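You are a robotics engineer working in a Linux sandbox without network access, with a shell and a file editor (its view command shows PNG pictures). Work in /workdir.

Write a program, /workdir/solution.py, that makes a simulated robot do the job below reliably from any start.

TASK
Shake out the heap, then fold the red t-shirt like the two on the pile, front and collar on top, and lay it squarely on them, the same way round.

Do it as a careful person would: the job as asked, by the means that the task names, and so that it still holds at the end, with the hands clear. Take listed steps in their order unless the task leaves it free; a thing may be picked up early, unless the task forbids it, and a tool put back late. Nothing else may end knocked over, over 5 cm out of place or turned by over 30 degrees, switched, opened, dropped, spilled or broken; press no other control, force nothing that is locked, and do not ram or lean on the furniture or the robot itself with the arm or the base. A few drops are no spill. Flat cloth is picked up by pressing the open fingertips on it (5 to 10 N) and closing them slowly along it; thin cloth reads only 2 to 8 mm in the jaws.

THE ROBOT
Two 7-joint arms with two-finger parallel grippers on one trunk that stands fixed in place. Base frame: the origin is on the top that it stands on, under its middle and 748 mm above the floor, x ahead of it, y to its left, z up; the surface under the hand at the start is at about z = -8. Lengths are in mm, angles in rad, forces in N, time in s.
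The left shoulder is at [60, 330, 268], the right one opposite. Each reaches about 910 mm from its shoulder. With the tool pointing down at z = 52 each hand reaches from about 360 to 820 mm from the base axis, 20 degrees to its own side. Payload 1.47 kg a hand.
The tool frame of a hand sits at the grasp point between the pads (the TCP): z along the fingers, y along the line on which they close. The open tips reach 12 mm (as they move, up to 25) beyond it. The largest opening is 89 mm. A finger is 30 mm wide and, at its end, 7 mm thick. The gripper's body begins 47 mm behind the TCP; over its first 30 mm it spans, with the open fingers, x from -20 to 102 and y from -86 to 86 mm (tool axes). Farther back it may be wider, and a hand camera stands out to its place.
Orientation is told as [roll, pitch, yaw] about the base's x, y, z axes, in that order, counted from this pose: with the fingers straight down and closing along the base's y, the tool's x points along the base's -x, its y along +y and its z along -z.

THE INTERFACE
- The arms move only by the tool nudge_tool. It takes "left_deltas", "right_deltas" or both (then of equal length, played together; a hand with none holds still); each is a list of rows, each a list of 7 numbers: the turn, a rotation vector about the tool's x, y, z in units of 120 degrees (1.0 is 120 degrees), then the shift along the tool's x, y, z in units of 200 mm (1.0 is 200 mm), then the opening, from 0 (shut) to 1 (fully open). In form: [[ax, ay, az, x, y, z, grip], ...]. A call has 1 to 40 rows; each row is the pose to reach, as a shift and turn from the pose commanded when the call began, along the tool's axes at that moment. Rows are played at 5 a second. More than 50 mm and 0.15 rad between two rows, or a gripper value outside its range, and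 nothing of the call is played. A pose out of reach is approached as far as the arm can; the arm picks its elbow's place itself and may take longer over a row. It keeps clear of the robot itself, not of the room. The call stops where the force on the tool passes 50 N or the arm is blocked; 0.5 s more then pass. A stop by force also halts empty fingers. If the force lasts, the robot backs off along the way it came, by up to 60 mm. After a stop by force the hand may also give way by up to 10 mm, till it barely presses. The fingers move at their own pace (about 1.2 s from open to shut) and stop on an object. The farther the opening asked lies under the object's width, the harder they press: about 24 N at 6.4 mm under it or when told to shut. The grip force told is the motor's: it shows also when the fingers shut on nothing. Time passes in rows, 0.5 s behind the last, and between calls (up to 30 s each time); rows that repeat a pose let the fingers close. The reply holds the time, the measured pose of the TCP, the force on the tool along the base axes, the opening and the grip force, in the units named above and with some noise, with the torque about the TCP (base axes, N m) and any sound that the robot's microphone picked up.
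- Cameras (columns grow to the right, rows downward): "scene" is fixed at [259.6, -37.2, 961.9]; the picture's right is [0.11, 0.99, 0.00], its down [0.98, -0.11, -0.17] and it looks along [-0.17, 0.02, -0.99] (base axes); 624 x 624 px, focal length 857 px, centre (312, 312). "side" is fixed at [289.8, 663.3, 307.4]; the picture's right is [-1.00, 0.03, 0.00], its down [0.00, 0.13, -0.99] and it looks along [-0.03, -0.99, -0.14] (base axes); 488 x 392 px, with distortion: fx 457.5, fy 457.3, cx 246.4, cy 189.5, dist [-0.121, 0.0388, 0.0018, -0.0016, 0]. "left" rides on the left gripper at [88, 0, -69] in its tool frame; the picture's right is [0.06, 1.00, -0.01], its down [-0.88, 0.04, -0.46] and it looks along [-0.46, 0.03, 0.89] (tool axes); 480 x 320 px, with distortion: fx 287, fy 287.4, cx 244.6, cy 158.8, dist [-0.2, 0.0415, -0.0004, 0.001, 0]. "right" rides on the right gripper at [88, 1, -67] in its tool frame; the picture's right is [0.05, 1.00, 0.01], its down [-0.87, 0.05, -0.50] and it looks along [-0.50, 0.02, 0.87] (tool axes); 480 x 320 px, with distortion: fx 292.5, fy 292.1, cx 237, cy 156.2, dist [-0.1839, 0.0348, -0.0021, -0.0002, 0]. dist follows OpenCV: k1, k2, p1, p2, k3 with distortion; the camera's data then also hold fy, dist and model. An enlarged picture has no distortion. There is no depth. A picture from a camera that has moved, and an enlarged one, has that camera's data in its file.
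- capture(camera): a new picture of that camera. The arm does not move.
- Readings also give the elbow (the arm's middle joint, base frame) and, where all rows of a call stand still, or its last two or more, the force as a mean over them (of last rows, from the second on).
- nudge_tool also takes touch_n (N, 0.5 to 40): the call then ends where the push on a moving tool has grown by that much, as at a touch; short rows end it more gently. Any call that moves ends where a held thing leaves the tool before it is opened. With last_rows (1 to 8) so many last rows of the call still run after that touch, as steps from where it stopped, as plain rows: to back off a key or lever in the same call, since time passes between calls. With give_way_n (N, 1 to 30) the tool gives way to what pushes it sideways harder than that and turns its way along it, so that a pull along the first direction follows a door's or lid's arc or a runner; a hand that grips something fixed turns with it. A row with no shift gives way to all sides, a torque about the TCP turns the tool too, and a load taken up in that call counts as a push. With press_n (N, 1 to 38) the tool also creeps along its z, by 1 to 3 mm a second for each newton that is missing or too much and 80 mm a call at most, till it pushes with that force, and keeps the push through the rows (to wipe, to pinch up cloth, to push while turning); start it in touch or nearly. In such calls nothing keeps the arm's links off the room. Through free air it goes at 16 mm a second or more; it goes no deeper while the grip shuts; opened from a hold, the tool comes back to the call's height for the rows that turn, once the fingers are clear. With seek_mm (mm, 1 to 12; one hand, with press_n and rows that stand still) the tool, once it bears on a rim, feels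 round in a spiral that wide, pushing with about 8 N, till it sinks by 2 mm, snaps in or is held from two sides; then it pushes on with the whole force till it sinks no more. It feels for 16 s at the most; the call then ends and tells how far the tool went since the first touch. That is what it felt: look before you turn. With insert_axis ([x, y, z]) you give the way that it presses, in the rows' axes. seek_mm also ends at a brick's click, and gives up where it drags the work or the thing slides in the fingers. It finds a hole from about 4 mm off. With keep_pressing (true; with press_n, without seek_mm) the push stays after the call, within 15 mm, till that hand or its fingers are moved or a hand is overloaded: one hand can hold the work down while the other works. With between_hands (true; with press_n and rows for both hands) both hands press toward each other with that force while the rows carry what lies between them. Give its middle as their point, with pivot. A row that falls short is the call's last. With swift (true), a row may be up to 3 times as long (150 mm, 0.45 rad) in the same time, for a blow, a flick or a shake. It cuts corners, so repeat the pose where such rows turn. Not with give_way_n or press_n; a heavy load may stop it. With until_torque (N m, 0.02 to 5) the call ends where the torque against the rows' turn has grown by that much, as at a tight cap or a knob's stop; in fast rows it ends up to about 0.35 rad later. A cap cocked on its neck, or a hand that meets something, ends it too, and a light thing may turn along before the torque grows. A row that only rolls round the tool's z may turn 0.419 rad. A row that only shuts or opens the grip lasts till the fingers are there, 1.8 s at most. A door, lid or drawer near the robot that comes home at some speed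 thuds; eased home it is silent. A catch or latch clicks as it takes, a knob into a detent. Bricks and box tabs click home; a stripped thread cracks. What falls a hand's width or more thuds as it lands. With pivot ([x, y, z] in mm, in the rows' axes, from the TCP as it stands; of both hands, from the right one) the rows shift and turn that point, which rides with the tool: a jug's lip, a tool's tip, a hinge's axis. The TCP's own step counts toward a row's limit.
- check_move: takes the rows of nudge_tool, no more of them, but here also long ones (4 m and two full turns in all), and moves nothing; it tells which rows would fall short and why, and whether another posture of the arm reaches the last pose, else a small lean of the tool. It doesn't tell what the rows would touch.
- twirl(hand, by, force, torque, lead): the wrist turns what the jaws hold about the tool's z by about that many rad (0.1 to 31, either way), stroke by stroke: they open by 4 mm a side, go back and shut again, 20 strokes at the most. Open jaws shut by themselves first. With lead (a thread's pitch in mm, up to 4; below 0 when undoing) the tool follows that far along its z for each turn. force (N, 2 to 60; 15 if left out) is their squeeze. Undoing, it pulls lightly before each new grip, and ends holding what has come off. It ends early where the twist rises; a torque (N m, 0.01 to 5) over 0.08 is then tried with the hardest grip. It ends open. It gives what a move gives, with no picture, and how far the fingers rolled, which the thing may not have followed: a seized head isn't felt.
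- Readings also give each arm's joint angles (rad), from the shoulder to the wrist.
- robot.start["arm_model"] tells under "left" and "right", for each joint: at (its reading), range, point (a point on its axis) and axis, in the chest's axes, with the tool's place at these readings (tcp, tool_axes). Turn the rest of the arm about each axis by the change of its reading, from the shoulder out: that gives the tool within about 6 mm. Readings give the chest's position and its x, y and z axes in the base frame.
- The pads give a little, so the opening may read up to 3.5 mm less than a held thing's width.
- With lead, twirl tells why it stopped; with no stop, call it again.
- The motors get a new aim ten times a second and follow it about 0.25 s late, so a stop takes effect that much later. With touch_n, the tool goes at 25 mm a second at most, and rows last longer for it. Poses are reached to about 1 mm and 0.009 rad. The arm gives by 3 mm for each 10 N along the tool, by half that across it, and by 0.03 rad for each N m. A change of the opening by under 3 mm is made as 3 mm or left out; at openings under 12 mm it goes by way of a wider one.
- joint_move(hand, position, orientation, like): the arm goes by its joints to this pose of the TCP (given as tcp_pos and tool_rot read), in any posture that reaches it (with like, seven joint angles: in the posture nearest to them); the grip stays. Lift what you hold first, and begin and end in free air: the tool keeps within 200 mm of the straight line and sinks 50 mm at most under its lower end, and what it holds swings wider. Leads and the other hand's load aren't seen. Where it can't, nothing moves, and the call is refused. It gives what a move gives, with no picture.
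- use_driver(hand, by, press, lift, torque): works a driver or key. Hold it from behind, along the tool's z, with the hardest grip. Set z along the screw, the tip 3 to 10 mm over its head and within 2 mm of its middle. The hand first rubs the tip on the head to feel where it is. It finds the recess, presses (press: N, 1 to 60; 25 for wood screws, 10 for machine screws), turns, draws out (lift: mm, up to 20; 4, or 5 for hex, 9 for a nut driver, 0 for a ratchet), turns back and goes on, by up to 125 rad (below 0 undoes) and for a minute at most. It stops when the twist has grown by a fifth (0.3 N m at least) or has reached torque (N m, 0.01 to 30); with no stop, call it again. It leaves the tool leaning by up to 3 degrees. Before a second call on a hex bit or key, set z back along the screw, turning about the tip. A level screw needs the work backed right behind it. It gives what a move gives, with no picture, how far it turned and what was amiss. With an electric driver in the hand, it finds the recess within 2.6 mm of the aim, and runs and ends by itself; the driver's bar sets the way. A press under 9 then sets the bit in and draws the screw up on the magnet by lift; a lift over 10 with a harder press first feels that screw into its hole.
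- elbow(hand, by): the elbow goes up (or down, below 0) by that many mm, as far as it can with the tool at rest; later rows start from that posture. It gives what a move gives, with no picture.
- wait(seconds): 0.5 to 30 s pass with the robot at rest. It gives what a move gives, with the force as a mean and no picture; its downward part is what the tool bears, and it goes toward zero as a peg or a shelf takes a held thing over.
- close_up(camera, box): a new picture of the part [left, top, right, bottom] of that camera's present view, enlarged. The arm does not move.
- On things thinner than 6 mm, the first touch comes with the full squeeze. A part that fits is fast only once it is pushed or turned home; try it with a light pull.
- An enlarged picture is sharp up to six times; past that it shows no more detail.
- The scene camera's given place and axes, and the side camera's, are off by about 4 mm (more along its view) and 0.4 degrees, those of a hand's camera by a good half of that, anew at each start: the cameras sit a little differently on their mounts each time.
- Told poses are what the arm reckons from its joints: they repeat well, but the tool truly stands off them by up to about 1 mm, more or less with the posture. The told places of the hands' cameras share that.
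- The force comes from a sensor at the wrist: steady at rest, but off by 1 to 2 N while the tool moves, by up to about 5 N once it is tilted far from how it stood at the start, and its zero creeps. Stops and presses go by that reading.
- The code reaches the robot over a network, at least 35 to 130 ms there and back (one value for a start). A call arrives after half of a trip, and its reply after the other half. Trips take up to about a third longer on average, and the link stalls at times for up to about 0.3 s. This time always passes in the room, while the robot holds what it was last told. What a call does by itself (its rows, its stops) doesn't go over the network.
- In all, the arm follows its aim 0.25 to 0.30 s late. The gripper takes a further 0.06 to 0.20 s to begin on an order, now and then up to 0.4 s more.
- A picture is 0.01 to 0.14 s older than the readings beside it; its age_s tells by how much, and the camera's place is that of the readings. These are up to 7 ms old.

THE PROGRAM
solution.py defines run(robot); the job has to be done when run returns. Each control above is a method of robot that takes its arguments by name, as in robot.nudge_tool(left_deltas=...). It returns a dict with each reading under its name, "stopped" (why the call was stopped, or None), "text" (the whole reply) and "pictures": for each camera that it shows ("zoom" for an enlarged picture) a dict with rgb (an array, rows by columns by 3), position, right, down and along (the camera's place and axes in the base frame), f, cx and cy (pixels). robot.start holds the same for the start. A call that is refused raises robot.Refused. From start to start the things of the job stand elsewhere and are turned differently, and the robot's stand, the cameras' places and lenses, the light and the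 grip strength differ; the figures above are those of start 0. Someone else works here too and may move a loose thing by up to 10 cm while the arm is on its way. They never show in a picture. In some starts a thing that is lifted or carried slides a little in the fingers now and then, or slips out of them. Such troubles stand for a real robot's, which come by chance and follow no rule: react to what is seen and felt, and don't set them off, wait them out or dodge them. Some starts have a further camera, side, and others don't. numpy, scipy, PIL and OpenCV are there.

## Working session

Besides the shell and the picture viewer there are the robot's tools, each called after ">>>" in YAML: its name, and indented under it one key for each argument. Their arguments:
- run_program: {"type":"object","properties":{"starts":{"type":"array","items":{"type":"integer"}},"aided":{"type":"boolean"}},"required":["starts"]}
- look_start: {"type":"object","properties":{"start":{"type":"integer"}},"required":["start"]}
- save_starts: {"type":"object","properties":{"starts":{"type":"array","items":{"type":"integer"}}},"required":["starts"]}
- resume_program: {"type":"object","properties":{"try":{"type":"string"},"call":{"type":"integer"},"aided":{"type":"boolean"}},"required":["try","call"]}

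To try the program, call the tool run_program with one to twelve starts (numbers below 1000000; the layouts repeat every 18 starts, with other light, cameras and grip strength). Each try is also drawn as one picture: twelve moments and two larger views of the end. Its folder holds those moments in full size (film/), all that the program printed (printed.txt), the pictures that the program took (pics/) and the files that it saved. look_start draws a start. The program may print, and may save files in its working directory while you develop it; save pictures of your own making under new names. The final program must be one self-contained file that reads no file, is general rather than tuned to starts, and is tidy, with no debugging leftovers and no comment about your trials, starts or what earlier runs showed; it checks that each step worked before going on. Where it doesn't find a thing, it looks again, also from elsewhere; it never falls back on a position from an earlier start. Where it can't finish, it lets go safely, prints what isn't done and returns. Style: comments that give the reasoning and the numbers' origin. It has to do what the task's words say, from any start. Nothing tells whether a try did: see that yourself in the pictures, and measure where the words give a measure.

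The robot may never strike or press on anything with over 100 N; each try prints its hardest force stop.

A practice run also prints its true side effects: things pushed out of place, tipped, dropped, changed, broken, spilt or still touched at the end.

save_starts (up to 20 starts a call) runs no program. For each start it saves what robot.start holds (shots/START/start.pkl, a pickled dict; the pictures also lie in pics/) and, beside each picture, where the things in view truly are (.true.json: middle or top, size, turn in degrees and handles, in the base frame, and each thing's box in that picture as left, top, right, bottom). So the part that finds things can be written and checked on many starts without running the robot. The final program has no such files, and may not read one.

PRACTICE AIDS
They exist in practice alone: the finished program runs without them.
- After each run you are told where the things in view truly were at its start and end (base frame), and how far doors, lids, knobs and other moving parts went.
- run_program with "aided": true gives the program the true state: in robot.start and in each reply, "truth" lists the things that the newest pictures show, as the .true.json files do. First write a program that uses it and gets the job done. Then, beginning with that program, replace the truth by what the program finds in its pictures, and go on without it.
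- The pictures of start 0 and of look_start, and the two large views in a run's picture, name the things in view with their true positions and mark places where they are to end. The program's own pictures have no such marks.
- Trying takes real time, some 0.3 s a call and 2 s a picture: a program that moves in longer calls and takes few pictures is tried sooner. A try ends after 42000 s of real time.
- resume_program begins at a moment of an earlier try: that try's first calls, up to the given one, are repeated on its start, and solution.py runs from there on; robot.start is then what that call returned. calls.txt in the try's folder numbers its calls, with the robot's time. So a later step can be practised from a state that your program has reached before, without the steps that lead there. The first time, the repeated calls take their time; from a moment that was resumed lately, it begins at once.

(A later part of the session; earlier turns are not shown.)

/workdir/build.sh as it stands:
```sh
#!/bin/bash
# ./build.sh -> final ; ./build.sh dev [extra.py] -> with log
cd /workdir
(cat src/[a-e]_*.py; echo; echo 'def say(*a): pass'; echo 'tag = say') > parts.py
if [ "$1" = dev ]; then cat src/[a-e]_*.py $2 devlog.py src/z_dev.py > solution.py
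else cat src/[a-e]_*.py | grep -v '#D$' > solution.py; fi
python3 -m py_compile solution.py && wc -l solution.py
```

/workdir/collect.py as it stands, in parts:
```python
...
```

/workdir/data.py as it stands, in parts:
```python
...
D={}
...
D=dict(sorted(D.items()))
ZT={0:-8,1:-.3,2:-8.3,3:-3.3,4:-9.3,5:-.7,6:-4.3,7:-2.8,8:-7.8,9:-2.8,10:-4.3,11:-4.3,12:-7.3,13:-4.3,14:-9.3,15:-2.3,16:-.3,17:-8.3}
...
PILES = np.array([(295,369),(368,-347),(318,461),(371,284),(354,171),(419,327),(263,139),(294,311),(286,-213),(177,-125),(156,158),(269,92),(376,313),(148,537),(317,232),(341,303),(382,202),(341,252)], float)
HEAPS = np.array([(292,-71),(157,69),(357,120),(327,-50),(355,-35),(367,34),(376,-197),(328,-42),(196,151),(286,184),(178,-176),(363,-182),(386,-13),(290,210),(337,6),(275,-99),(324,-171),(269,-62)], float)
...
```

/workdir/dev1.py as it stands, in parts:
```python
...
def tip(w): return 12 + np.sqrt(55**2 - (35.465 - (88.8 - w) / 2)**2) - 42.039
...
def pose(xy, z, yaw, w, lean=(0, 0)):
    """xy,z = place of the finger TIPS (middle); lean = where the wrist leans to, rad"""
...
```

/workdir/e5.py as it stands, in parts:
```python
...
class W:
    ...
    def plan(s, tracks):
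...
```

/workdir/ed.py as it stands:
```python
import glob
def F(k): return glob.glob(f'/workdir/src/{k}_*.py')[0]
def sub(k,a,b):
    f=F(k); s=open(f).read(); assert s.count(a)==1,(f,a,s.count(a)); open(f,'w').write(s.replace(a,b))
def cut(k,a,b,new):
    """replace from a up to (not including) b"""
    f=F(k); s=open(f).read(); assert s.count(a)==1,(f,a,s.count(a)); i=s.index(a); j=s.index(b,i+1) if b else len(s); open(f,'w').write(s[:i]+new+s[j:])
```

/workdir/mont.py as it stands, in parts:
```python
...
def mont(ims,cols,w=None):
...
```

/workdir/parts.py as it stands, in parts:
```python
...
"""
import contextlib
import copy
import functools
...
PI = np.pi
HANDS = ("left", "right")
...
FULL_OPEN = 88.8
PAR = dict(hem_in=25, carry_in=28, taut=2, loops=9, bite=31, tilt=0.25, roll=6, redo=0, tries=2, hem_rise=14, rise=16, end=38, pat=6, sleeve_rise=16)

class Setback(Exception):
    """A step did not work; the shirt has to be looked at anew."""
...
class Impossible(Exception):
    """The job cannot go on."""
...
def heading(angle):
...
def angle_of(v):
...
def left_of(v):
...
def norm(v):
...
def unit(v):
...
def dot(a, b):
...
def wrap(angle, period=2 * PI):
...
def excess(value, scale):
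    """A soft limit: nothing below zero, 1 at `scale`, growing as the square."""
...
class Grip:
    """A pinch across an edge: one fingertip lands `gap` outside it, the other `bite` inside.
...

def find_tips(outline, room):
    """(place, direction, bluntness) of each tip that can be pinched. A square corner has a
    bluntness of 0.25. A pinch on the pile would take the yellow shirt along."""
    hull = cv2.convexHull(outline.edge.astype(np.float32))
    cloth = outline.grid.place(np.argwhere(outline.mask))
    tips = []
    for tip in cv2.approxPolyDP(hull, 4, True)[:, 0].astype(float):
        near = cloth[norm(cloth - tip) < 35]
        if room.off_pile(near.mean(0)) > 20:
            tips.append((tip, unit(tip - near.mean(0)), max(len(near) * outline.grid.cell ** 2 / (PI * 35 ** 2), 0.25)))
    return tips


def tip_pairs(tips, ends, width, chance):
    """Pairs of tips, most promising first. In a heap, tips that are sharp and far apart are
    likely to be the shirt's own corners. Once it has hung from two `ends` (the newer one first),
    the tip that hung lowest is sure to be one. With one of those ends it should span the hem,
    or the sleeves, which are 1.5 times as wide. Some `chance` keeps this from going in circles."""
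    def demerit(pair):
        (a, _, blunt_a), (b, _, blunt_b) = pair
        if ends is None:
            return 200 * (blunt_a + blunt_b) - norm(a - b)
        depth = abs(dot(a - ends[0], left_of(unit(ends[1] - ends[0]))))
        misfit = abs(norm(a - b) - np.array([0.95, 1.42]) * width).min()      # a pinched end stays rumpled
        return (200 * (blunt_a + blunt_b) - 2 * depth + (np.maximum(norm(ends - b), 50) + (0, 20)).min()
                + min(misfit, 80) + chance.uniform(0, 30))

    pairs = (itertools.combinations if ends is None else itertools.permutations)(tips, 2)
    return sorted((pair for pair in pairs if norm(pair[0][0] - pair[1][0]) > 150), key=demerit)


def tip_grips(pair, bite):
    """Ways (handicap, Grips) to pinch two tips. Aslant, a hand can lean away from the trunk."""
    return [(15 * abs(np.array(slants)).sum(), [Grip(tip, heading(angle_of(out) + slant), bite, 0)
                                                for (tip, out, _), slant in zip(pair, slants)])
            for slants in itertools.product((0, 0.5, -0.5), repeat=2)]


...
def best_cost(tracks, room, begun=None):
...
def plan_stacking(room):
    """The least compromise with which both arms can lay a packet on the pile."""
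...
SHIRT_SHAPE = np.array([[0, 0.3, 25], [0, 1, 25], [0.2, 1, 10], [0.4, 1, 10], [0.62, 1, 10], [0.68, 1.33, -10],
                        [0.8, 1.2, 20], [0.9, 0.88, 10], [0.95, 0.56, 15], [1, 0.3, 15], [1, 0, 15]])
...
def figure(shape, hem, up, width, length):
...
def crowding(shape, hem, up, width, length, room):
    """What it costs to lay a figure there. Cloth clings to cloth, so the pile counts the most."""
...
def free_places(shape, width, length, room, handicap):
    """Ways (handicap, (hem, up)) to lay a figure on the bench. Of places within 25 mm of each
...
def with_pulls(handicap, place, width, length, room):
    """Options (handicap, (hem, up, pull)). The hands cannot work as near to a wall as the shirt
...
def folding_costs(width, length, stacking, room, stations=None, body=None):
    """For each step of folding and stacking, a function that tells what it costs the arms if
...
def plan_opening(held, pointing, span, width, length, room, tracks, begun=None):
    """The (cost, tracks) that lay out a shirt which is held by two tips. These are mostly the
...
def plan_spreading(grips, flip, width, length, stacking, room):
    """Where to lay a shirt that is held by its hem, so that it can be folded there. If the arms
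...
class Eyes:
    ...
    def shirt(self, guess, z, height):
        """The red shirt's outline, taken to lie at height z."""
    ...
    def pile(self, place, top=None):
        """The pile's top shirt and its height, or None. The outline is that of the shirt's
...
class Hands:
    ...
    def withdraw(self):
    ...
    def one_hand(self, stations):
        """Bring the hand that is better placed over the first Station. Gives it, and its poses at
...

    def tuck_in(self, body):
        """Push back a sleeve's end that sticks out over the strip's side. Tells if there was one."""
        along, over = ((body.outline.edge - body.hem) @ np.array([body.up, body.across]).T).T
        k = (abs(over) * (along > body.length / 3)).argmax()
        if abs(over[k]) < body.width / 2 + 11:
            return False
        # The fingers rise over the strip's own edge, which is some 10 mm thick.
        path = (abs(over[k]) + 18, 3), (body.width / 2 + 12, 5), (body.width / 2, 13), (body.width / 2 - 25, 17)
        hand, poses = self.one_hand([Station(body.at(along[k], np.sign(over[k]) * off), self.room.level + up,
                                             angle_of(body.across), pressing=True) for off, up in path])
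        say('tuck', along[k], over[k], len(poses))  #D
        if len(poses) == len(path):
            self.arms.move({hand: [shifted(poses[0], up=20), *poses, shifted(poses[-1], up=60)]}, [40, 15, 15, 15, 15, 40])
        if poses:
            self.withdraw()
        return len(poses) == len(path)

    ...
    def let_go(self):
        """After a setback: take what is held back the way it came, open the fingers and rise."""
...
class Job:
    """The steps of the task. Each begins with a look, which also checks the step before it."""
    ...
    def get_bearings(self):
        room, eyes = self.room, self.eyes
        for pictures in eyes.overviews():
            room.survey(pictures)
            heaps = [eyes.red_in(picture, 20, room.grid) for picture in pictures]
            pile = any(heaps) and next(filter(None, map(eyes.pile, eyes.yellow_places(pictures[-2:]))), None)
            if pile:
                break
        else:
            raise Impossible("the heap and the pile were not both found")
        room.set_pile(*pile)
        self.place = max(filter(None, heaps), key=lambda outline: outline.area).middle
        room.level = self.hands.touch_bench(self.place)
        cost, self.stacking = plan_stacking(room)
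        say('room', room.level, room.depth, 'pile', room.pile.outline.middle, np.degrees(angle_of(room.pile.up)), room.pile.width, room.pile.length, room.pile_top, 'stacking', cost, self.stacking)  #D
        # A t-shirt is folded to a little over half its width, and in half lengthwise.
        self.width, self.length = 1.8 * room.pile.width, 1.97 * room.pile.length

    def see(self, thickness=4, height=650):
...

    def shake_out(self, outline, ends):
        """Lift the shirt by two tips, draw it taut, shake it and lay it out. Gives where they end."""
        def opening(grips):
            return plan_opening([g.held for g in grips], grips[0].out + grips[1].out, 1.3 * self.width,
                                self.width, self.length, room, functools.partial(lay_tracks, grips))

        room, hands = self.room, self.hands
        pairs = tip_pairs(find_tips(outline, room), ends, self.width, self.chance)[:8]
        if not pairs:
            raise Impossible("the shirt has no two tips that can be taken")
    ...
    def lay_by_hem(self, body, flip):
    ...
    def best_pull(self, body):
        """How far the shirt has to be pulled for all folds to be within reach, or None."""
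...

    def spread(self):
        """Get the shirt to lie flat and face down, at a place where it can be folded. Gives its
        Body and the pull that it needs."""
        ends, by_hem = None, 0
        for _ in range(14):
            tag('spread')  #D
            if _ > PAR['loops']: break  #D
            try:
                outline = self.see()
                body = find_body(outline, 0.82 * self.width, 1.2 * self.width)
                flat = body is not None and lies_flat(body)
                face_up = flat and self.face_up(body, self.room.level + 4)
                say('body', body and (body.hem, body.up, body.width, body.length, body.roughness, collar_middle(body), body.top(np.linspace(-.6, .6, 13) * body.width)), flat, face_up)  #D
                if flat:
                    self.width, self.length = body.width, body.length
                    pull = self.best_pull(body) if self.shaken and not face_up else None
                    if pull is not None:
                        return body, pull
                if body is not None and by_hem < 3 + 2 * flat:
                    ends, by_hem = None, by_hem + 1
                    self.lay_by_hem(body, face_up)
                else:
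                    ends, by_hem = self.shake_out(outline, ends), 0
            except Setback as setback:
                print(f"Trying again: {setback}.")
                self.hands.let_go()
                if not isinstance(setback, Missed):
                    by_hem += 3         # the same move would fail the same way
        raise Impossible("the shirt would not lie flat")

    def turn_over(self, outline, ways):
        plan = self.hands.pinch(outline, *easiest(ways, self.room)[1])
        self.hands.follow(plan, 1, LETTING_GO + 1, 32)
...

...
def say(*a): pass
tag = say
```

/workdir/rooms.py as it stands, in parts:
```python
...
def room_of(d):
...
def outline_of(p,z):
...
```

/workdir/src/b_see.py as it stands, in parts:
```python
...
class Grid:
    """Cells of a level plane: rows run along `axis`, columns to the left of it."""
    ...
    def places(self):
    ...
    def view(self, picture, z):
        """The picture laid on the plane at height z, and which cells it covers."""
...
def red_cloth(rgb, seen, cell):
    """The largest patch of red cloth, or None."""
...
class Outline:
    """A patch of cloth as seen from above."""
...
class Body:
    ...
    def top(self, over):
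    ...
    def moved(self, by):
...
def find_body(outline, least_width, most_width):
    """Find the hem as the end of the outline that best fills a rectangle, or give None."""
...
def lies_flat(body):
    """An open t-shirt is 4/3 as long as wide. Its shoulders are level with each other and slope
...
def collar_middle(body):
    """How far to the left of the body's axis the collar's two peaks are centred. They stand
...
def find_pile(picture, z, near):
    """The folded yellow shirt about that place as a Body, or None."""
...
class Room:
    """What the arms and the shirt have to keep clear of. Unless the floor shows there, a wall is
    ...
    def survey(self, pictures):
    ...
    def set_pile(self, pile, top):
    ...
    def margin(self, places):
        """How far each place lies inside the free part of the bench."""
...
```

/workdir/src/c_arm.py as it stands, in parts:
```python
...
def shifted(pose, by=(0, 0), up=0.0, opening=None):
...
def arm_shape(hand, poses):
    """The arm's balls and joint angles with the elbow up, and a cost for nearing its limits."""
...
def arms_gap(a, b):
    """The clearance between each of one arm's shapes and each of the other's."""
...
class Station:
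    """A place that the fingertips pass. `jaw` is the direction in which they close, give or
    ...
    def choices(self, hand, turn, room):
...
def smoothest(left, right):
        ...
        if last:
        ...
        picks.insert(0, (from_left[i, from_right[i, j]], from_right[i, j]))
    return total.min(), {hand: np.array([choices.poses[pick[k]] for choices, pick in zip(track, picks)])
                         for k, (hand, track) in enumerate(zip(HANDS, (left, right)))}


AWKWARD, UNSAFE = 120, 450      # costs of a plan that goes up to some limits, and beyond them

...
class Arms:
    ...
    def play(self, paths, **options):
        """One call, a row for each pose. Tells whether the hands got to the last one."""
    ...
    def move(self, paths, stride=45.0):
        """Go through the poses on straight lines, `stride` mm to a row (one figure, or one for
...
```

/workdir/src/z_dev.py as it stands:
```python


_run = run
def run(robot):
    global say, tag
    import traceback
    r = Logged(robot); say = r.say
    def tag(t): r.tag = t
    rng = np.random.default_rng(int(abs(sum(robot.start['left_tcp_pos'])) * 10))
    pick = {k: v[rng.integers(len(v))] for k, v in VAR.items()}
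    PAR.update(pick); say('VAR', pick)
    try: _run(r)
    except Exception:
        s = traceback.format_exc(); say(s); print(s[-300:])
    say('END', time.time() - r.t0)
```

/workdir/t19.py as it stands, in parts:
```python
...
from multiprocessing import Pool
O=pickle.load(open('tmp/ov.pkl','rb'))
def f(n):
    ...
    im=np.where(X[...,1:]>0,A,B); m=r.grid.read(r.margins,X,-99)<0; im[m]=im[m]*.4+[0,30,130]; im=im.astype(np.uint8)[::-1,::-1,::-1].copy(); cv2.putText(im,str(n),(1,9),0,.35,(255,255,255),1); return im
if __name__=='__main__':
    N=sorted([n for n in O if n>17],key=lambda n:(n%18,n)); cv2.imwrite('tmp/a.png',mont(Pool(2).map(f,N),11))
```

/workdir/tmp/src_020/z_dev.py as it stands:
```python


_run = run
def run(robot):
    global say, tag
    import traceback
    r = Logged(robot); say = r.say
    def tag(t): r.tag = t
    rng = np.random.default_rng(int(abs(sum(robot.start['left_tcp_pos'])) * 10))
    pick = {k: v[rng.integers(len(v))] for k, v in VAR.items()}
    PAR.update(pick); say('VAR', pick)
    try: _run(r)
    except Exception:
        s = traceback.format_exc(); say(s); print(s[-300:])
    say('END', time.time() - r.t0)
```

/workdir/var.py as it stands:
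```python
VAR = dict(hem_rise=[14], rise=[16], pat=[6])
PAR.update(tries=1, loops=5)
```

```bash
cd /workdir && cat > p6.py <<'E'
from ed import *
cut('c','''    return total.min(), {hand: np.array([choices''','AWKWARD, UNSAFE','''    plan = {hand: np.array([choices.poses[pick[k]] for choices, pick in zip(track, picks)])
            for k, (hand, track) in enumerate(zip(HANDS, (left, right)))}
    # The arms may also meet between two Stations.
    between = [arm_shape(hand, np.linspace(poses, np.vstack([poses[1:], poses[-1:]]), 4)[1:3].reshape(-1, 1, 7))[0]
               for hand, poses in plan.items()]
    return total.min() + excess(-min(arms_gap(*pair).min() for pair in zip(*between)), 0.6), plan


''')
# unfolding policy
cut('d','def tip_pairs(','def tip_grips(','''def tip_pairs(tips, body, ends, width, chance):
    """Pairs of tips, most promising first: the aim is a hold by both sleeves, which squares the
    whole shirt. If its `body` is made out, they are the tips that stand out at its top. In a heap,
    sharp tips far apart are likely to be corners. Once it has hung from two `ends` (the newer one
    first), the tip that hung lowest is sure to be one; with one of those ends it should span the
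    hem, or the sleeves, which are 1.5 times as wide. Some `chance` keeps this from going in circles."""
    def merit(a, b):
        if body:
            return dot(a - b, body.across) + 0.5 * dot(a + b, body.up) + chance.uniform(0, 15)
        if ends is None:
            return norm(a - b)
        depth = abs(dot(a - ends[0], left_of(unit(ends[1] - ends[0]))))
        misfit = abs(norm(a - b) - np.array([0.95, 1.42]) * width).min()      # a pinched end stays rumpled
        return 2 * depth - (np.maximum(norm(ends - b), 50) + (0, 20)).min() - min(misfit, 80) + chance.uniform(0, 30)

    pairs = (itertools.combinations if ends is None and not body else itertools.permutations)(tips, 2)
    return sorted(((a, b) for a, b in pairs if norm(a.place - b.place) > 150),
                  key=lambda pair: 200 * sum(tip.bluntness for tip in pair) - merit(*(tip.place for tip in pair)))


''')
sub('d','''def find_tips(outline, room):
    """(place, direction, bluntness) of each tip that can be pinched. A square corner has a
    bluntness of 0.25. A pinch on the pile would take the yellow shirt along."""''','''Tip = collections.namedtuple("Tip", "place out bluntness")      # a square corner's bluntness is 0.25


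def find_tips(outline, room):
    """The Tips of an outline, but for those on the pile: a pinch would take the yellow shirt along."""''')
sub('d',"tips.append((tip, unit(","tips.append(Tip(tip, unit(")
sub('a',"import contextlib\n","import collections\nimport contextlib\n")
sub('e',"def shake_out(self, outline, ends):","def shake_out(self, outline, body, ends):")
sub('e',"find_tips(outline, room), ends,","find_tips(outline, room), body, ends,")
cut('e','    def spread(self):','    def turn_over(','''    def spread(self):
        """Get the shirt to lie flat and face down, at a place where it can be folded: a hold by
        the sleeves straightens its hem, and one by the hem then opens its top. Gives its Body and
        the pull that it needs."""
        ends, by_hem = None, 0
        for attempt in range(24):
            tag('spread')  #D
            if attempt > PAR['loops']: break  #D
            try:
                outline = self.see()
                body = find_body(outline, 0.82 * self.width, 1.2 * self.width)
                # Rolled edges and wrinkles make it smaller; but its size is only reckoned from the pile's.
                least = 0.96 - 0.003 * attempt
                hem_straight = body is not None and body.width > least * self.width and body.roughness < 12
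                flat = hem_straight and body.length > least * self.length and lies_flat(body)
                face_up = flat and self.face_up(body, self.room.level + 4)
                say('body', body and (body.hem, body.up, body.width, body.length, body.roughness, collar_middle(body), body.top(np.linspace(-.6, .6, 13) * body.width)), flat, face_up)  #D
                pull = self.best_pull(body) if flat and self.shaken and not face_up else None
                if pull is not None:
                    return body, pull
                if hem_straight and by_hem < 2 + 3 * flat:
                    ends, by_hem = None, by_hem + 1
                    self.lay_by_hem(body, face_up)
                else:
                    ends, by_hem = self.shake_out(outline, body, ends), 0
            except Setback as setback:
                print(f"Trying again: {setback}.")
                self.hands.let_go()
                by_hem += -1 if isinstance(setback, Missed) else 5      # else it would fail the same way
        raise Impossible("the shirt would not lie flat")

''')
sub('e',"1.8 * room.pile.width, 1.97 * room.pile.length","1.8 * room.pile.width, 2 * room.pile.length")
E
python3 p6.py; ./build.sh dev var.py; cat > t4.py <<'E'
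from data import D,ZT,PILES,HEAPS; from rooms import *; import time,sys; from mont import mont
from multiprocessing import Pool
np.set_printoptions(precision=0,suppress=True,linewidth=200)
O=pickle.load(open('tmp/ov.pkl','rb'))
def room(n):
    k=n%18; r=Room(); r.survey(O[n]['ov']); r.set_pile(find_pile(O[n]['pile'][-1],ZT[k]+27,PILES[k]) or find_pile(O[n]['pile'][0],ZT[k]+27,PILES[k]),ZT[k]+35); r.level=ZT[k]; return r
def heap(n):
    k=n%18
    if k in D: g=Grid(HEAPS[k],330); return Outline(g,red_cloth(*g.view(D[k]['heapZ'],ZT[k]+4),1.))
    return outline_of(room_of('runs/021_start351')[1][0],ZT[k]+4)
def f(n):
    t=time.time(); r=room(n); c,st=plan_stacking(r); s=f'{n}/{n%18} stack {c:.0f} {np.array(st[0])} {st[1:]}'
    G=tip_grips(tip_pairs(find_tips(heap(n),r),None,None,320,None)[0],42)[0][1]
    c,tr=plan_opening([g.held for g in G],G[0].out+G[1].out,416,320,436,r,functools.partial(lay_tracks,G))
    e=np.array([t_[-3].pose[:2] for t_ in tr]); up=unit(tr[0][-1].pose[:2]-e[0]); a=e.mean(0)-250*up
    s+=f' | open {c:.0f} {a} {np.degrees(angle_of(up)):.0f} {time.time()-t:.0f}s'
    G=[Grip(a+k*143*left_of(up),-up,24,8) for k in (1,-1)]
    c,pl,tr=plan_spreading(G,False,320,436,st,r)
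    s+=f' | spread {c:.0f} (lay {best_cost(tr,r):.0f} fold {np.array([f(pl) for f in folding_costs(320,436,st,r)])} crowd {crowding(SHIRT_SHAPE,*pl[:2],320,436,r):.0f}) {pl[0]} {np.degrees(angle_of(pl[1])):.0f} pull {pl[2]} {time.time()-t:.0f}s'
    print(s,flush=True)
    g=Grid((380,0),(420,660),3.2); X=g.places(); A,B=(g.view(p,0)[0] for p in O[n]['ov'])
    im=np.where(X[...,1:]>0,A,B); m=r.margin(X)<0; im[m]=im[m]*.5+[0,30,110]; im=im.astype(np.uint8)
    for P,col in ((figure(SHIRT_SHAPE,*pl[:2],320,436),(255,255,255)),(cv2.convexHull(np.float32([*e,a+160*left_of(up),a-160*left_of(up)]))[:,0],(0,255,0))): cv2.polylines(im,[((P-g.origin)/g.cell)[:,::-1].astype(np.int32)],True,col)
    im=im[::-1,::-1,::-1].copy(); cv2.putText(im,str(n),(3,14),0,.5,(255,255,255),1); return im
if __name__=='__main__': cv2.imwrite('tmp/a.png',mont(Pool(2).map(f,[int(a) for a in sys.argv[1:]],1),4))
E
OMP_NUM_THREADS=1 timeout 570 python3 t4.py 352 335 330 350 351 346 338 343
```

```text
1945 solution.py
335/11 stack 24 [ 60. -60.] (0, 0, 40) | open 21 [ 442. -202.] -170 17s | spread 237 (lay 32 fold [ 9. 51. 14. 46.] crowd 1) [498. -75.] -100 pull 30 116s
330/6 stack 25 [ 60. -60.] (0, 0, 40) | open 29 [ 492. -298.] 170 29s | spread 194 (lay 7 fold [34. 46. 11. 41.] crowd 0) [520. -53.] -130 pull 0 146s
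350/8 stack 10 [ 62. -62.] (0, 0, 40) | open 18 [277. 160.] 0 13s | spread 131 (lay 18 fold [ 4. 42.  8. 32.] crowd 0) [173.  40.] 40 pull 0 37s
351/9 stack 40 [ 62. -62.] (0, 0, 20) | open 18 [271. 222.] -30 17s | spread 155 (lay 5 fold [11. 17.  8. 43.] crowd 52) [243. 200.] -40 pull 0 54s
346/4 stack 17 [ 60. -60.] (0, 0, 40) | open 10 [ 482. -142.] -170 9s | spread 146 (lay 14 fold [ 9. 28. 17. 40.] crowd 4) [468.   5.] -100 pull 0 38s
338/14 stack 28 [ 59. -59.] (0, 0, 40) | open 26 [382. -11.] -120 26s | spread 113 (lay 9 fold [10. 34.  6. 38.] crowd 1) [547.  40.] -140 pull 0 49s
343/1 stack 11 [ 62. -62.] (0, 0, 40) | open 22 [197.  10.] 0 30s | spread 99 (lay 15 fold [ 9. 17. 13. 19.] crowd 0) [ 330. -208.] 90 pull 0 64s
```

View /workdir/tmp/a.png

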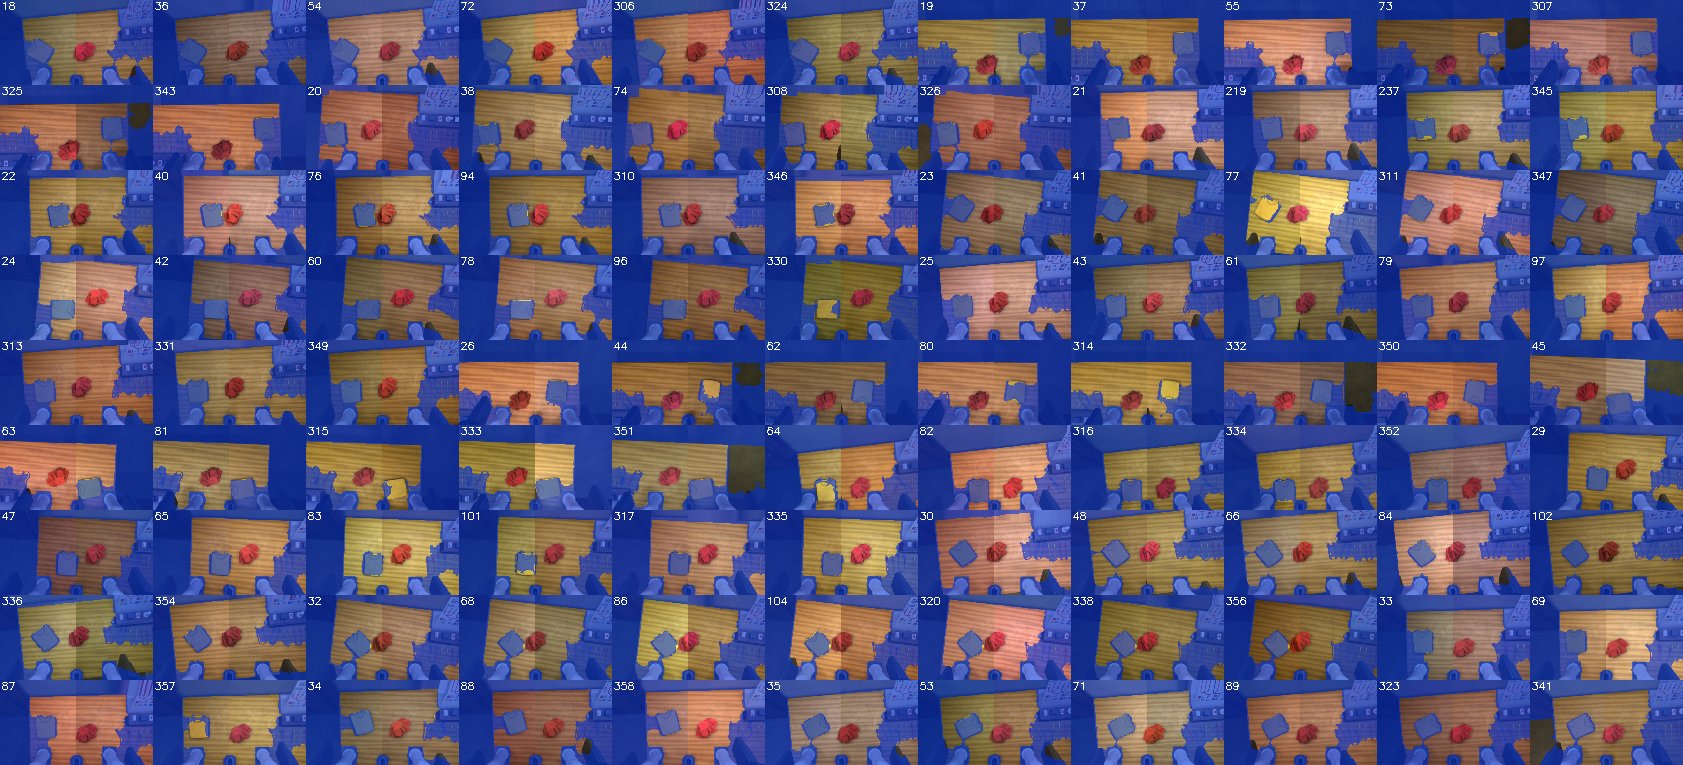

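```bash
cd /workdir && cat > t21.py <<'E'
from t4 import *
n=int(sys.argv[1]); r=room(n); c,st=plan_stacking(r); print(r.depth,np.degrees(angle_of(r.ahead)),c,st)
pl=free_places(SHIRT_SHAPE,320,436,r,lambda up:0); pin=folding_costs(320,436,st,r,1); ful=folding_costs(320,436,st,r)
def g(a):
    P=sorted([p for p in pl if abs(wrap(angle_of(p[1][1])-np.radians(a)))<.01],key=lambda p:p[0])[:3]; out=[]
    for h,(hem,up) in P:
        if h<500:
            best=min(((hh,q,np.array([f(q) for f in pin])) for hh,q in with_pulls(h,(hem,up),320,436,r)),key=lambda x:x[0]+x[2].sum())
            out.append((best[0]+best[2].sum(),f'{a} crowd {h:.0f} {best[0]:.0f} {hem} pull {best[1][2]} pinch {best[2]}',best[1]))
    if not out: return f'{a} crowd {P[0][0]:.0f} {P[0][1][0]}'
    b=min(out,key=lambda x:x[0]); return b[1]+f' full {np.array([f(b[2]) for f in ful])}'
if __name__=='__main__':
    print('\n'.join(Pool(2).map(g,range(0,360,20),1)))
    G=Grid((300,-20),(340,520),1.3); X=G.places(); A,B=(G.view(p,0)[0] for p in O[n]['ov'])
    im=np.where(X[...,1:]>0,A,B); m=r.margin(X)<0; im[m]=im[m]*.7+[0,20,70]; im[(abs(wrap(X,100))<.66).any(-1)]=255; cv2.imwrite('tmp/a.png',im.astype(np.uint8)[::-1,::-1,::-1])
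E
OMP_NUM_THREADS=1 timeout 570 python3 t21.py 352
```

```text
563.9999999999998 6.5 100.23064675941178 ((np.float64(61.536199095022624), np.float64(-61.536199095022624)), 0, 8, 20)
0 crowd 13 92 [ 152. -230.] pull 80 pinch [57. 71.  1.  4.] full [   79.  6001.    20. 15058.]
20 crowd 3 219 [ 135. -175.] pull 55 pinch [   5. 3118.   86.    5.] full [  13. 7073.  612. 1677.]
40 crowd 2 229 [ 193. -320.] pull 80 pinch [   5. 1437.    5.    2.] full [  19. 1486.   21.  470.]
60 crowd 60 170 [ 261. -369.] pull 55 pinch [ 636. 3812. 1882.    3.] full [ 658. 3443. 4465.  202.]
80 crowd 2 57 [ 312. -385.] pull 30 pinch [ 94. 431. 206.   3.] full [ 113.  476. 1693.  231.]
100 crowd 13 152 [ 428. -355.] pull 80 pinch [  0. 971.   3.   5.] full [ 10. 999.  13. 135.]
120 crowd 12 12 [ 409. -369.] pull 0 pinch [   3. 7667.   17.   35.] full [  12. 7720.   24.  110.]
140 crowd 31 31 [ 447. -320.] pull 0 pinch [  3.  13. 532.   5.] full [ 13.  71. 551. 106.]
160 crowd 29 169 [ 525. -265.] pull 80 pinch [   1.  113. 4077.    4.] full [   34.  8347. 14907.   152.]
180 crowd 25 157 [ 528. -170.] pull 80 pinch [  0. 180.  54.   2.] full [   33. 29911.    97.    97.]
200 crowd 19 19 [495. -65.] pull 0 pinch [5. 4. 5. 2.] full [  15. 5066.   15.   96.]
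220 crowd 38 90 [487. -40.] pull 30 pinch [6. 6. 3. 4.] full [  18. 2185.   13.  100.]
240 crowd 38 189 [449. -21.] pull 55 pinch [ 4.  3. 17.  2.] full [  21. 7019.   39. 1127.]
260 crowd 24 111 [418. -35.] pull 55 pinch [ 15.   1. 169.   2.] full [  34.   61.  944. 1116.]
280 crowd 3 72 [342. -25.] pull 55 pinch [3. 1. 5. 6.] full [  16.   68.   13. 1121.]
300 crowd 5 5 [201. -11.] pull 0 pinch [ 5.  3.  4. 35.] full [  17.   59.   10. 1211.]
320 crowd 2 59 [173. -90.] pull 30 pinch [ 3. 91. 29. 88.] full [  17.  447.  743. 1385.]
340 crowd 30 102 [ 155. -115.] pull 30 pinch [   2.  976. 1849.   10.] full [   17.  1179. 11885.  2484.]
```

View /workdir/tmp/a.png

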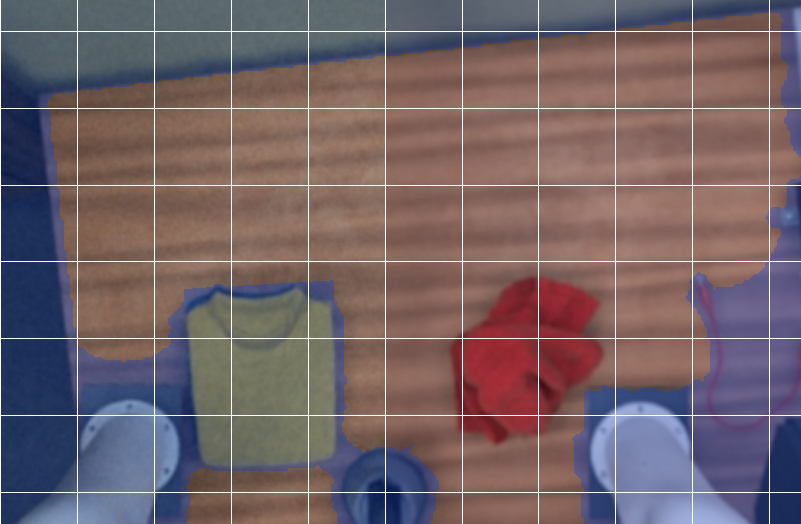

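```bash
cd /workdir
cat > p7.py <<'E'
from ed import *
sub('e','''    def tuck_in(self, body):''','''    def slide(self, body, top, by, turn=0.0):
        """Shift and turn folded cloth under two pressed fingertips. Their pads hold on the cloth,
        and its layers on each other, better than it does on the bench."""
        arms, lead = self.arms, PAR['lead']
        hand, poses = self.one_hand([
            Station(body.outline.middle + k * by + lead * heading(angle_of(by) + (k - 0.5) * turn), top + 10,
                    angle_of(by) + PI / 2 + (k - 0.5) * turn, 85, pressing=True) for k in (0, 1)])
        if len(poses) < 2:
            raise Setback("no hand can slide that")
        arms.move({hand: poses[:1]})
        arms.play({hand: [poses[0]] * 16}, press_n=PAR['press'])
        count = int(max(norm(by) / 14, abs(turn) / 0.07)) + 2
        path = np.linspace(poses[0], poses[1], count)[[*range(count), -1]]
        arms.play({hand: [shifted(pose, up=arms.pose[hand][2] - pose[2]) for pose in path]}, press_n=PAR['press'])
        arms.move({hand: [shifted(arms.pose[hand], up=60)]}, 20)
        self.withdraw()

    def tuck_in(self, body):''')
sub('a',"sleeve_rise=16)","sleeve_rise=16, lead=30, press=6)")
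E
python3 p7.py; cat > sl.py <<E
VAR = dict(hem_rise=[14])
PILES = $(cat tmp/piles.txt)
def work(self):
    global plan_stacking
    plan_stacking = lambda room: (0, None)
    self.get_bearings(); room = self.room
    layout = int(norm(np.array(PILES) - room.pile.outline.middle).argmin())
    press, lead, turn = {13: (6, 30, 0), 0: (3, 30, 0), 3: (10, 30, 0), 4: (6, 0, 0), 5: (6, 55, 0), 7: (15, 30, 0), 12: (6, 0, 1.0), 14: (10, 20, 1.0), 15: (10, 55, 0), 16: (4, 20, 1.0), 17: (10, 0, 0), 2: (3, 55, 0)}[layout]
    PAR.update(press=press, lead=lead); home = room.pile
    by = np.array([140., -50]) if layout == 13 else np.array([20., -130]) if layout not in (4, 14) else np.array([130., 20])
    tag('there'); self.hands.slide(home, room.pile_top, by, turn)
    p = self.eyes.pile(home.outline.middle + by, room.pile_top)
    if p: print('there', (p[0].outline.middle - home.outline.middle - by).round(), np.degrees(wrap(angle_of(p[0].up) - angle_of(home.up) - turn)).round(), round(p[0].width - home.width), round(p[0].length - home.length))
    b = p[0] if p else home.moved(by)
    tag('back'); self.hands.slide(b, room.pile_top, home.outline.middle - b.outline.middle, wrap(angle_of(home.up) - angle_of(b.up)))
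    p = self.eyes.pile(home.outline.middle, room.pile_top)
    if p: print('back', (p[0].outline.middle - home.outline.middle).round(), np.degrees(wrap(angle_of(p[0].up) - angle_of(home.up))).round(), round(p[0].width - home.width), round(p[0].length - home.length))
    return f'TEST {press, lead, turn}'
Job.work = work
E
./build.sh dev sl.py
```

```text
1979 solution.py
```

>>> run_program:
  starts: [13,0,3,4,5,7,12,14,15]
  aided: true

```text
start 13: the program ran to its end; ended at 55 s after 34 calls; force stops 0; side effects: ts pile was pushed out of place; picture: runs/022_start13/film.png
truly, at the start (base frame, mm): red t-shirt middle [290.0, 210.0, 27.0], its own corners (two of the hem, then the upper outer ends) [[212.0, 197.0, -3.0], [283.0, 213.0, -3.0], [350.0, 118.0, -3.0], [227.0, 280.0, -3.0]], the middle of its top edge [376.0, 197.0, 1.0], 21% lying open; red banana plug middle [280.0, -93.0, 1.0], turned -89.0 degrees; blue banana plug middle [329.0, -169.0, 1.0], turned -75.0 degrees; red banana plug middle [269.0, -115.0, 1.0], turned -98.0 degrees; folded yellow t-shirt middle [148.0, 537.0, 25.0]; folded blue t-shirt middle [155.0, 542.0, 5.0]; blue banana plug middle [336.0, -245.0, 1.0], turned -119.0 degrees; red patch lead middle [179.0, -100.0, 0.0]
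truly, at the end (base frame, mm): red t-shirt middle [290.0, 210.0, 27.0], its own corners (two of the hem, then the upper outer ends) [[212.0, 197.0, -3.0], [283.0, 213.0, -3.0], [350.0, 118.0, -3.0], [227.0, 280.0, -3.0]], the middle of its top edge [376.0, 197.0, 1.0], 21% lying open; folded yellow t-shirt middle [278.0, 492.0, 23.0]; folded blue t-shirt middle [279.0, 499.0, 4.0]
The red shirt is not folded and on the pile: stopped in row 3 (left hand): the held thing left the tool; the commanded pose is now the measured one.

start 0: the program ran to its end; ended at 90 s after 46 calls; force stops 0; side effects: none; picture: runs/022_start0/film.png
truly, at the start (base frame, mm): red t-shirt middle [292.0, -71.0, 24.0], its own corners (two of the hem, then the upper outer ends) [[213.0, -69.0, -6.0], [286.0, -67.0, -6.0], [333.0, -174.0, -7.0], [244.0, 10.0, -7.0]], the middle of its top edge [374.0, -101.0, -3.0], 21% lying open; red banana plug middle [386.0, -384.0, -2.0], turned -71.0 degrees; red banana plug middle [291.0, -321.0, -2.0], turned -57.0 degrees; red patch lead middle [261.0, -406.0, -5.0]; blue banana plug middle [309.0, -474.0, -2.0], turned -50.0 degrees; folded yellow t-shirt middle [295.0, 369.0, 22.0]; folded blue t-shirt middle [293.0, 377.0, 2.0]; blue banana plug middle [390.0, -551.0, -2.0], turned -64.0 degrees
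truly, at the end (base frame, mm): red t-shirt middle [292.0, -71.0, 24.0], its own corners (two of the hem, then the upper outer ends) [[213.0, -69.0, -6.0], [286.0, -67.0, -6.0], [333.0, -174.0, -7.0], [244.0, 10.0, -7.0]], the middle of its top edge [374.0, -101.0, -3.0], 21% lying open; folded yellow t-shirt middle [298.0, 348.0, 20.0]; folded blue t-shirt middle [296.0, 359.0, 1.0]; blue banana plug middle [309.0, -474.0, -2.0], turned -50.0 degrees; blue patch lead middle [271.0, -569.0, -5.0]; red patch lead middle [261.0, -406.0, -5.0]; blue banana plug middle [390.0, -551.0, -2.0], turned -64.0 degrees; red banana plug middle [386.0, -384.0, -2.0], turned -71.0 degrees; red banana plug middle [291.0, -321.0, -2.0], turned -57.0 degrees
there [-2.  9.] -0.0 -4 -6
back [  3. -20.] -5.0 -5 -6
The shirt is on the pile, but TEST (3, 30, 0).

start 3: the program ran to its end; ended at 49 s after 26 calls; force stops 0; side effects: ts pile was pushed out of place; picture: runs/022_start3/film.png
truly, at the start (base frame, mm): red t-shirt middle [327.0, -50.0, 29.0], its own corners (two of the hem, then the upper outer ends) [[251.0, -27.0, -2.0], [321.0, -45.0, -2.0], [339.0, -160.0, -2.0], [301.0, 41.0, -2.0]], the middle of its top edge [398.0, -100.0, 2.0], 20% lying open; red banana plug middle [381.0, -450.0, 3.0], turned -76.0 degrees; red banana plug middle [387.0, -476.0, 3.0], turned -71.0 degrees; red patch lead middle [290.0, -492.0, 0.0]; folded yellow t-shirt middle [371.0, 284.0, 27.0]; blue banana plug middle [388.0, -532.0, 3.0], turned -88.0 degrees; folded blue t-shirt middle [375.0, 291.0, 7.0]
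truly, at the end (base frame, mm): red t-shirt middle [327.0, -50.0, 29.0], its own corners (two of the hem, then the upper outer ends) [[251.0, -27.0, -2.0], [321.0, -45.0, -2.0], [339.0, -160.0, -2.0], [301.0, 41.0, -2.0]], the middle of its top edge [398.0, -100.0, 2.0], 20% lying open; folded yellow t-shirt middle [388.0, 156.0, 24.0]; folded blue t-shirt middle [392.0, 170.0, 6.0]
The red shirt is not folded and on the pile: stopped in row 3 (right hand): the held thing left the tool; the commanded pose is now the measured one.

start 4: the program ran to its end; ended at 85 s after 45 calls; force stops 0; side effects: none; picture: runs/022_start4/film.png
truly, at the start (base frame, mm): red t-shirt middle [355.0, -35.0, 22.0], its own corners (two of the hem, then the upper outer ends) [[285.0, -72.0, -8.0], [347.0, -35.0, -8.0], [441.0, -104.0, -8.0], [272.0, 12.0, -8.0]], the middle of its top edge [440.0, -20.0, -4.0], 20% lying open; folded yellow t-shirt middle [354.0, 171.0, 20.0]; folded blue t-shirt middle [358.0, 178.0, 0.0]; red banana plug middle [357.0, -442.0, -4.0], turned -24.0 degrees; red banana plug middle [334.0, -396.0, -4.0], turned -42.0 degrees; blue banana plug middle [382.0, -532.0, -4.0], turned -89.0 degrees; red patch lead middle [275.0, -485.0, -7.0]; blue banana plug middle [383.0, -590.0, -4.0], turned -89.0 degrees; blue patch lead middle [284.0, -564.0, -7.0]; wiring chart middle [662.0, -724.0, 123.0], turned -89.0 degrees
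truly, at the end (base frame, mm): red t-shirt middle [355.0, -35.0, 22.0], its own corners (two of the hem, then the upper outer ends) [[285.0, -72.0, -8.0], [347.0, -35.0, -8.0], [441.0, -104.0, -8.0], [272.0, 12.0, -8.0]], the middle of its top edge [440.0, -20.0, -4.0], 20% lying open; folded yellow t-shirt middle [360.0, 172.0, 18.0]; folded blue t-shirt middle [365.0, 179.0, -1.0]; red patch lead middle [275.0, -485.0, -7.0]; red banana plug middle [357.0, -442.0, -4.0], turned -24.0 degrees; red banana plug middle [334.0, -396.0, -4.0], turned -42.0 degrees; blue banana plug middle [382.0, -532.0, -4.0], turned -89.0 degrees
there [-8. -1.] -1.0 -3 -7
back [6. 2.] -1.0 -5 -13
The shirt is on the pile, but TEST (6, 0, 0).

start 5: the program ran to its end; ended at 76 s after 44 calls; force stops 0; side effects: none; picture: runs/022_start5/film.png
truly, at the start (base frame, mm): red t-shirt middle [367.0, 34.0, 31.0], its own corners (two of the hem, then the upper outer ends) [[289.0, 52.0, 1.0], [361.0, 39.0, 1.0], [385.0, -75.0, 0.0], [336.0, 123.0, 0.0]], the middle of its top edge [440.0, -13.0, 5.0], 21% lying open; folded yellow t-shirt middle [419.0, 327.0, 29.0]; folded blue t-shirt middle [428.0, 329.0, 9.0]; red banana plug middle [352.0, -314.0, 5.0], turned -99.0 degrees; red patch lead middle [234.0, -328.0, 2.0]; red banana plug middle [302.0, -393.0, 5.0], turned -100.0 degrees; blue banana plug middle [330.0, -478.0, 5.0], turned -96.0 degrees
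truly, at the end (base frame, mm): red t-shirt middle [367.0, 34.0, 31.0], its own corners (two of the hem, then the upper outer ends) [[289.0, 52.0, 1.0], [361.0, 39.0, 1.0], [385.0, -75.0, 0.0], [336.0, 123.0, 0.0]], the middle of its top edge [440.0, -13.0, 5.0], 21% lying open; folded yellow t-shirt middle [419.0, 319.0, 25.0]; folded blue t-shirt middle [427.0, 325.0, 8.0]; door bolt middle [769.0, 633.0, 479.0], slid to 0.0 (shut 0.0, open 40.0); blue patch lead middle [228.0, -497.0, 2.0]; red banana plug middle [302.0, -393.0, 5.0], turned -100.0 degrees; red patch lead middle [234.0, -328.0, 2.0]
truly, parts that move: door bolt slides from 0 (shut) to 40 (open) mm: 0 at the start, 0 to 0 on the way, 0 at the end
there [ 1. 11.] 0.0 -5 3
back [ 1. -6.] 1.0 -8 0
The shirt is on the pile, but TEST (6, 55, 0).

start 7: the program ran to its end; ended at 53 s after 27 calls; force stops 0; side effects: ts pile was pushed out of place; picture: runs/022_start7/film.png
truly, at the start (base frame, mm): red t-shirt middle [328.0, -42.0, 29.0], its own corners (two of the hem, then the upper outer ends) [[251.0, -61.0, -1.0], [321.0, -40.0, -1.0], [394.0, -131.0, -2.0], [260.0, 24.0, -2.0]], the middle of its top edge [415.0, -50.0, 2.0], 20% lying open; red banana plug middle [389.0, -391.0, 3.0], turned -101.0 degrees; folded yellow t-shirt middle [294.0, 311.0, 27.0]; red banana plug middle [356.0, -409.0, 3.0], turned -77.0 degrees; folded blue t-shirt middle [299.0, 318.0, 7.0]; red patch lead middle [277.0, -391.0, 0.0]; blue banana plug middle [405.0, -465.0, 3.0], turned -75.0 degrees; blue banana plug middle [413.0, -526.0, 3.0], turned -112.0 degrees; blue patch lead middle [315.0, -512.0, 0.0]
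truly, at the end (base frame, mm): red t-shirt middle [328.0, -42.0, 29.0], its own corners (two of the hem, then the upper outer ends) [[251.0, -61.0, -1.0], [321.0, -40.0, -1.0], [394.0, -131.0, -2.0], [260.0, 24.0, -2.0]], the middle of its top edge [415.0, -50.0, 2.0], 20% lying open; folded yellow t-shirt middle [310.0, 180.0, 25.0]; folded blue t-shirt middle [313.0, 194.0, 6.0]
The red shirt is not folded and on the pile: stopped in row 3 (right hand): the held thing left the tool; the commanded pose is now the measured one.

start 12: the program ran to its end; ended at 71 s after 41 calls; force stops 0; side effects: none; picture: runs/022_start12/film.png
truly, at the start (base frame, mm): red t-shirt middle [386.0, -13.0, 25.0], its own corners (two of the hem, then the upper outer ends) [[308.0, -27.0, -6.0], [379.0, -10.0, -6.0], [447.0, -105.0, -6.0], [323.0, 57.0, -6.0]], the middle of its top edge [472.0, -26.0, -2.0], 21% lying open; red banana plug middle [460.0, -278.0, -1.0], turned -84.0 degrees; folded yellow t-shirt middle [376.0, 313.0, 23.0]; red banana plug middle [471.0, -330.0, -1.0], turned -75.0 degrees; red patch lead middle [369.0, -322.0, -4.0]; folded blue t-shirt middle [376.0, 321.0, 3.0]; blue banana plug middle [467.0, -447.0, -1.0], turned -114.0 degrees; blue patch lead middle [371.0, -445.0, -4.0]; blue banana plug middle [464.0, -497.0, -1.0], turned -102.0 degrees
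truly, at the end (base frame, mm): red t-shirt middle [386.0, -13.0, 25.0], its own corners (two of the hem, then the upper outer ends) [[308.0, -27.0, -6.0], [379.0, -10.0, -6.0], [447.0, -105.0, -6.0], [323.0, 57.0, -6.0]], the middle of its top edge [472.0, -26.0, -2.0], 21% lying open; folded yellow t-shirt middle [376.0, 308.0, 20.0]; folded blue t-shirt middle [376.0, 315.0, 2.0]
there [-1.  7.] -4.0 -6 -10
The red shirt is not folded and on the pile: stopped in row 3 (left hand): the held thing left the tool; the commanded pose is now the measured one.

start 14: the program ran to its end; ended at 55 s after 28 calls; force stops 0; side effects: ts pile was pushed out of place; picture: runs/022_start14/film.png
truly, at the start (base frame, mm): red t-shirt middle [337.0, 6.0, 22.0], its own corners (two of the hem, then the upper outer ends) [[259.0, -6.0, -8.0], [330.0, 9.0, -8.0], [395.0, -89.0, -8.0], [276.0, 78.0, -8.0]], the middle of its top edge [423.0, -10.0, -4.0], 21% lying open; folded yellow t-shirt middle [317.0, 232.0, 20.0]; folded blue t-shirt middle [317.0, 240.0, 0.0]; red banana plug middle [322.0, -315.0, -4.0], turned -82.0 degrees; red patch lead middle [215.0, -359.0, -7.0]; red banana plug middle [303.0, -403.0, -4.0], turned -90.0 degrees
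truly, at the end (base frame, mm): red t-shirt middle [337.0, 6.0, 22.0], its own corners (two of the hem, then the upper outer ends) [[259.0, -6.0, -8.0], [330.0, 9.0, -8.0], [395.0, -89.0, -8.0], [276.0, 78.0, -8.0]], the middle of its top edge [423.0, -10.0, -4.0], 21% lying open; folded yellow t-shirt middle [441.0, 253.0, 18.0]; folded blue t-shirt middle [430.0, 255.0, -1.0]
The red shirt is not folded and on the pile: stopped in row 3 (left hand): the held thing left the tool; the commanded pose is now the measured one.

start 15: the program ran to its end; ended at 53 s after 29 calls; force stops 0; side effects: ts pile was pushed out of place; picture: runs/022_start15/film.png
truly, at the start (base frame, mm): red t-shirt middle [275.0, -99.0, 30.0], its own corners (two of the hem, then the upper outer ends) [[196.0, -91.0, -1.0], [269.0, -94.0, -1.0], [309.0, -204.0, -1.0], [232.0, -14.0, -1.0]], the middle of its top edge [354.0, -133.0, 3.0], 21% lying open; red banana plug middle [302.0, -404.0, 3.0], turned -59.0 degrees; red banana plug middle [291.0, -511.0, 4.0], turned -73.0 degrees; red patch lead middle [203.0, -473.0, 0.0]
truly, at the end (base frame, mm): red t-shirt middle [275.0, -99.0, 30.0], its own corners (two of the hem, then the upper outer ends) [[196.0, -91.0, -1.0], [269.0, -94.0, -1.0], [309.0, -204.0, -1.0], [232.0, -14.0, -1.0]], the middle of its top edge [354.0, -133.0, 3.0], 21% lying open; folded yellow t-shirt middle [353.0, 172.0, 23.0]; folded blue t-shirt middle [365.0, 209.0, 7.0]; door bolt middle [578.0, 627.0, 478.0], slid to 0.0 (shut 0.0, open 40.0)
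truly, parts that move: door bolt slides from 0 (shut) to 40 (open) mm: 0 at the start, 0 to 0 on the way, 0 at the end
The red shirt is not folded and on the pile: stopped in row 3 (right hand): the held thing left the tool; the commanded pose is now the measured one.
```

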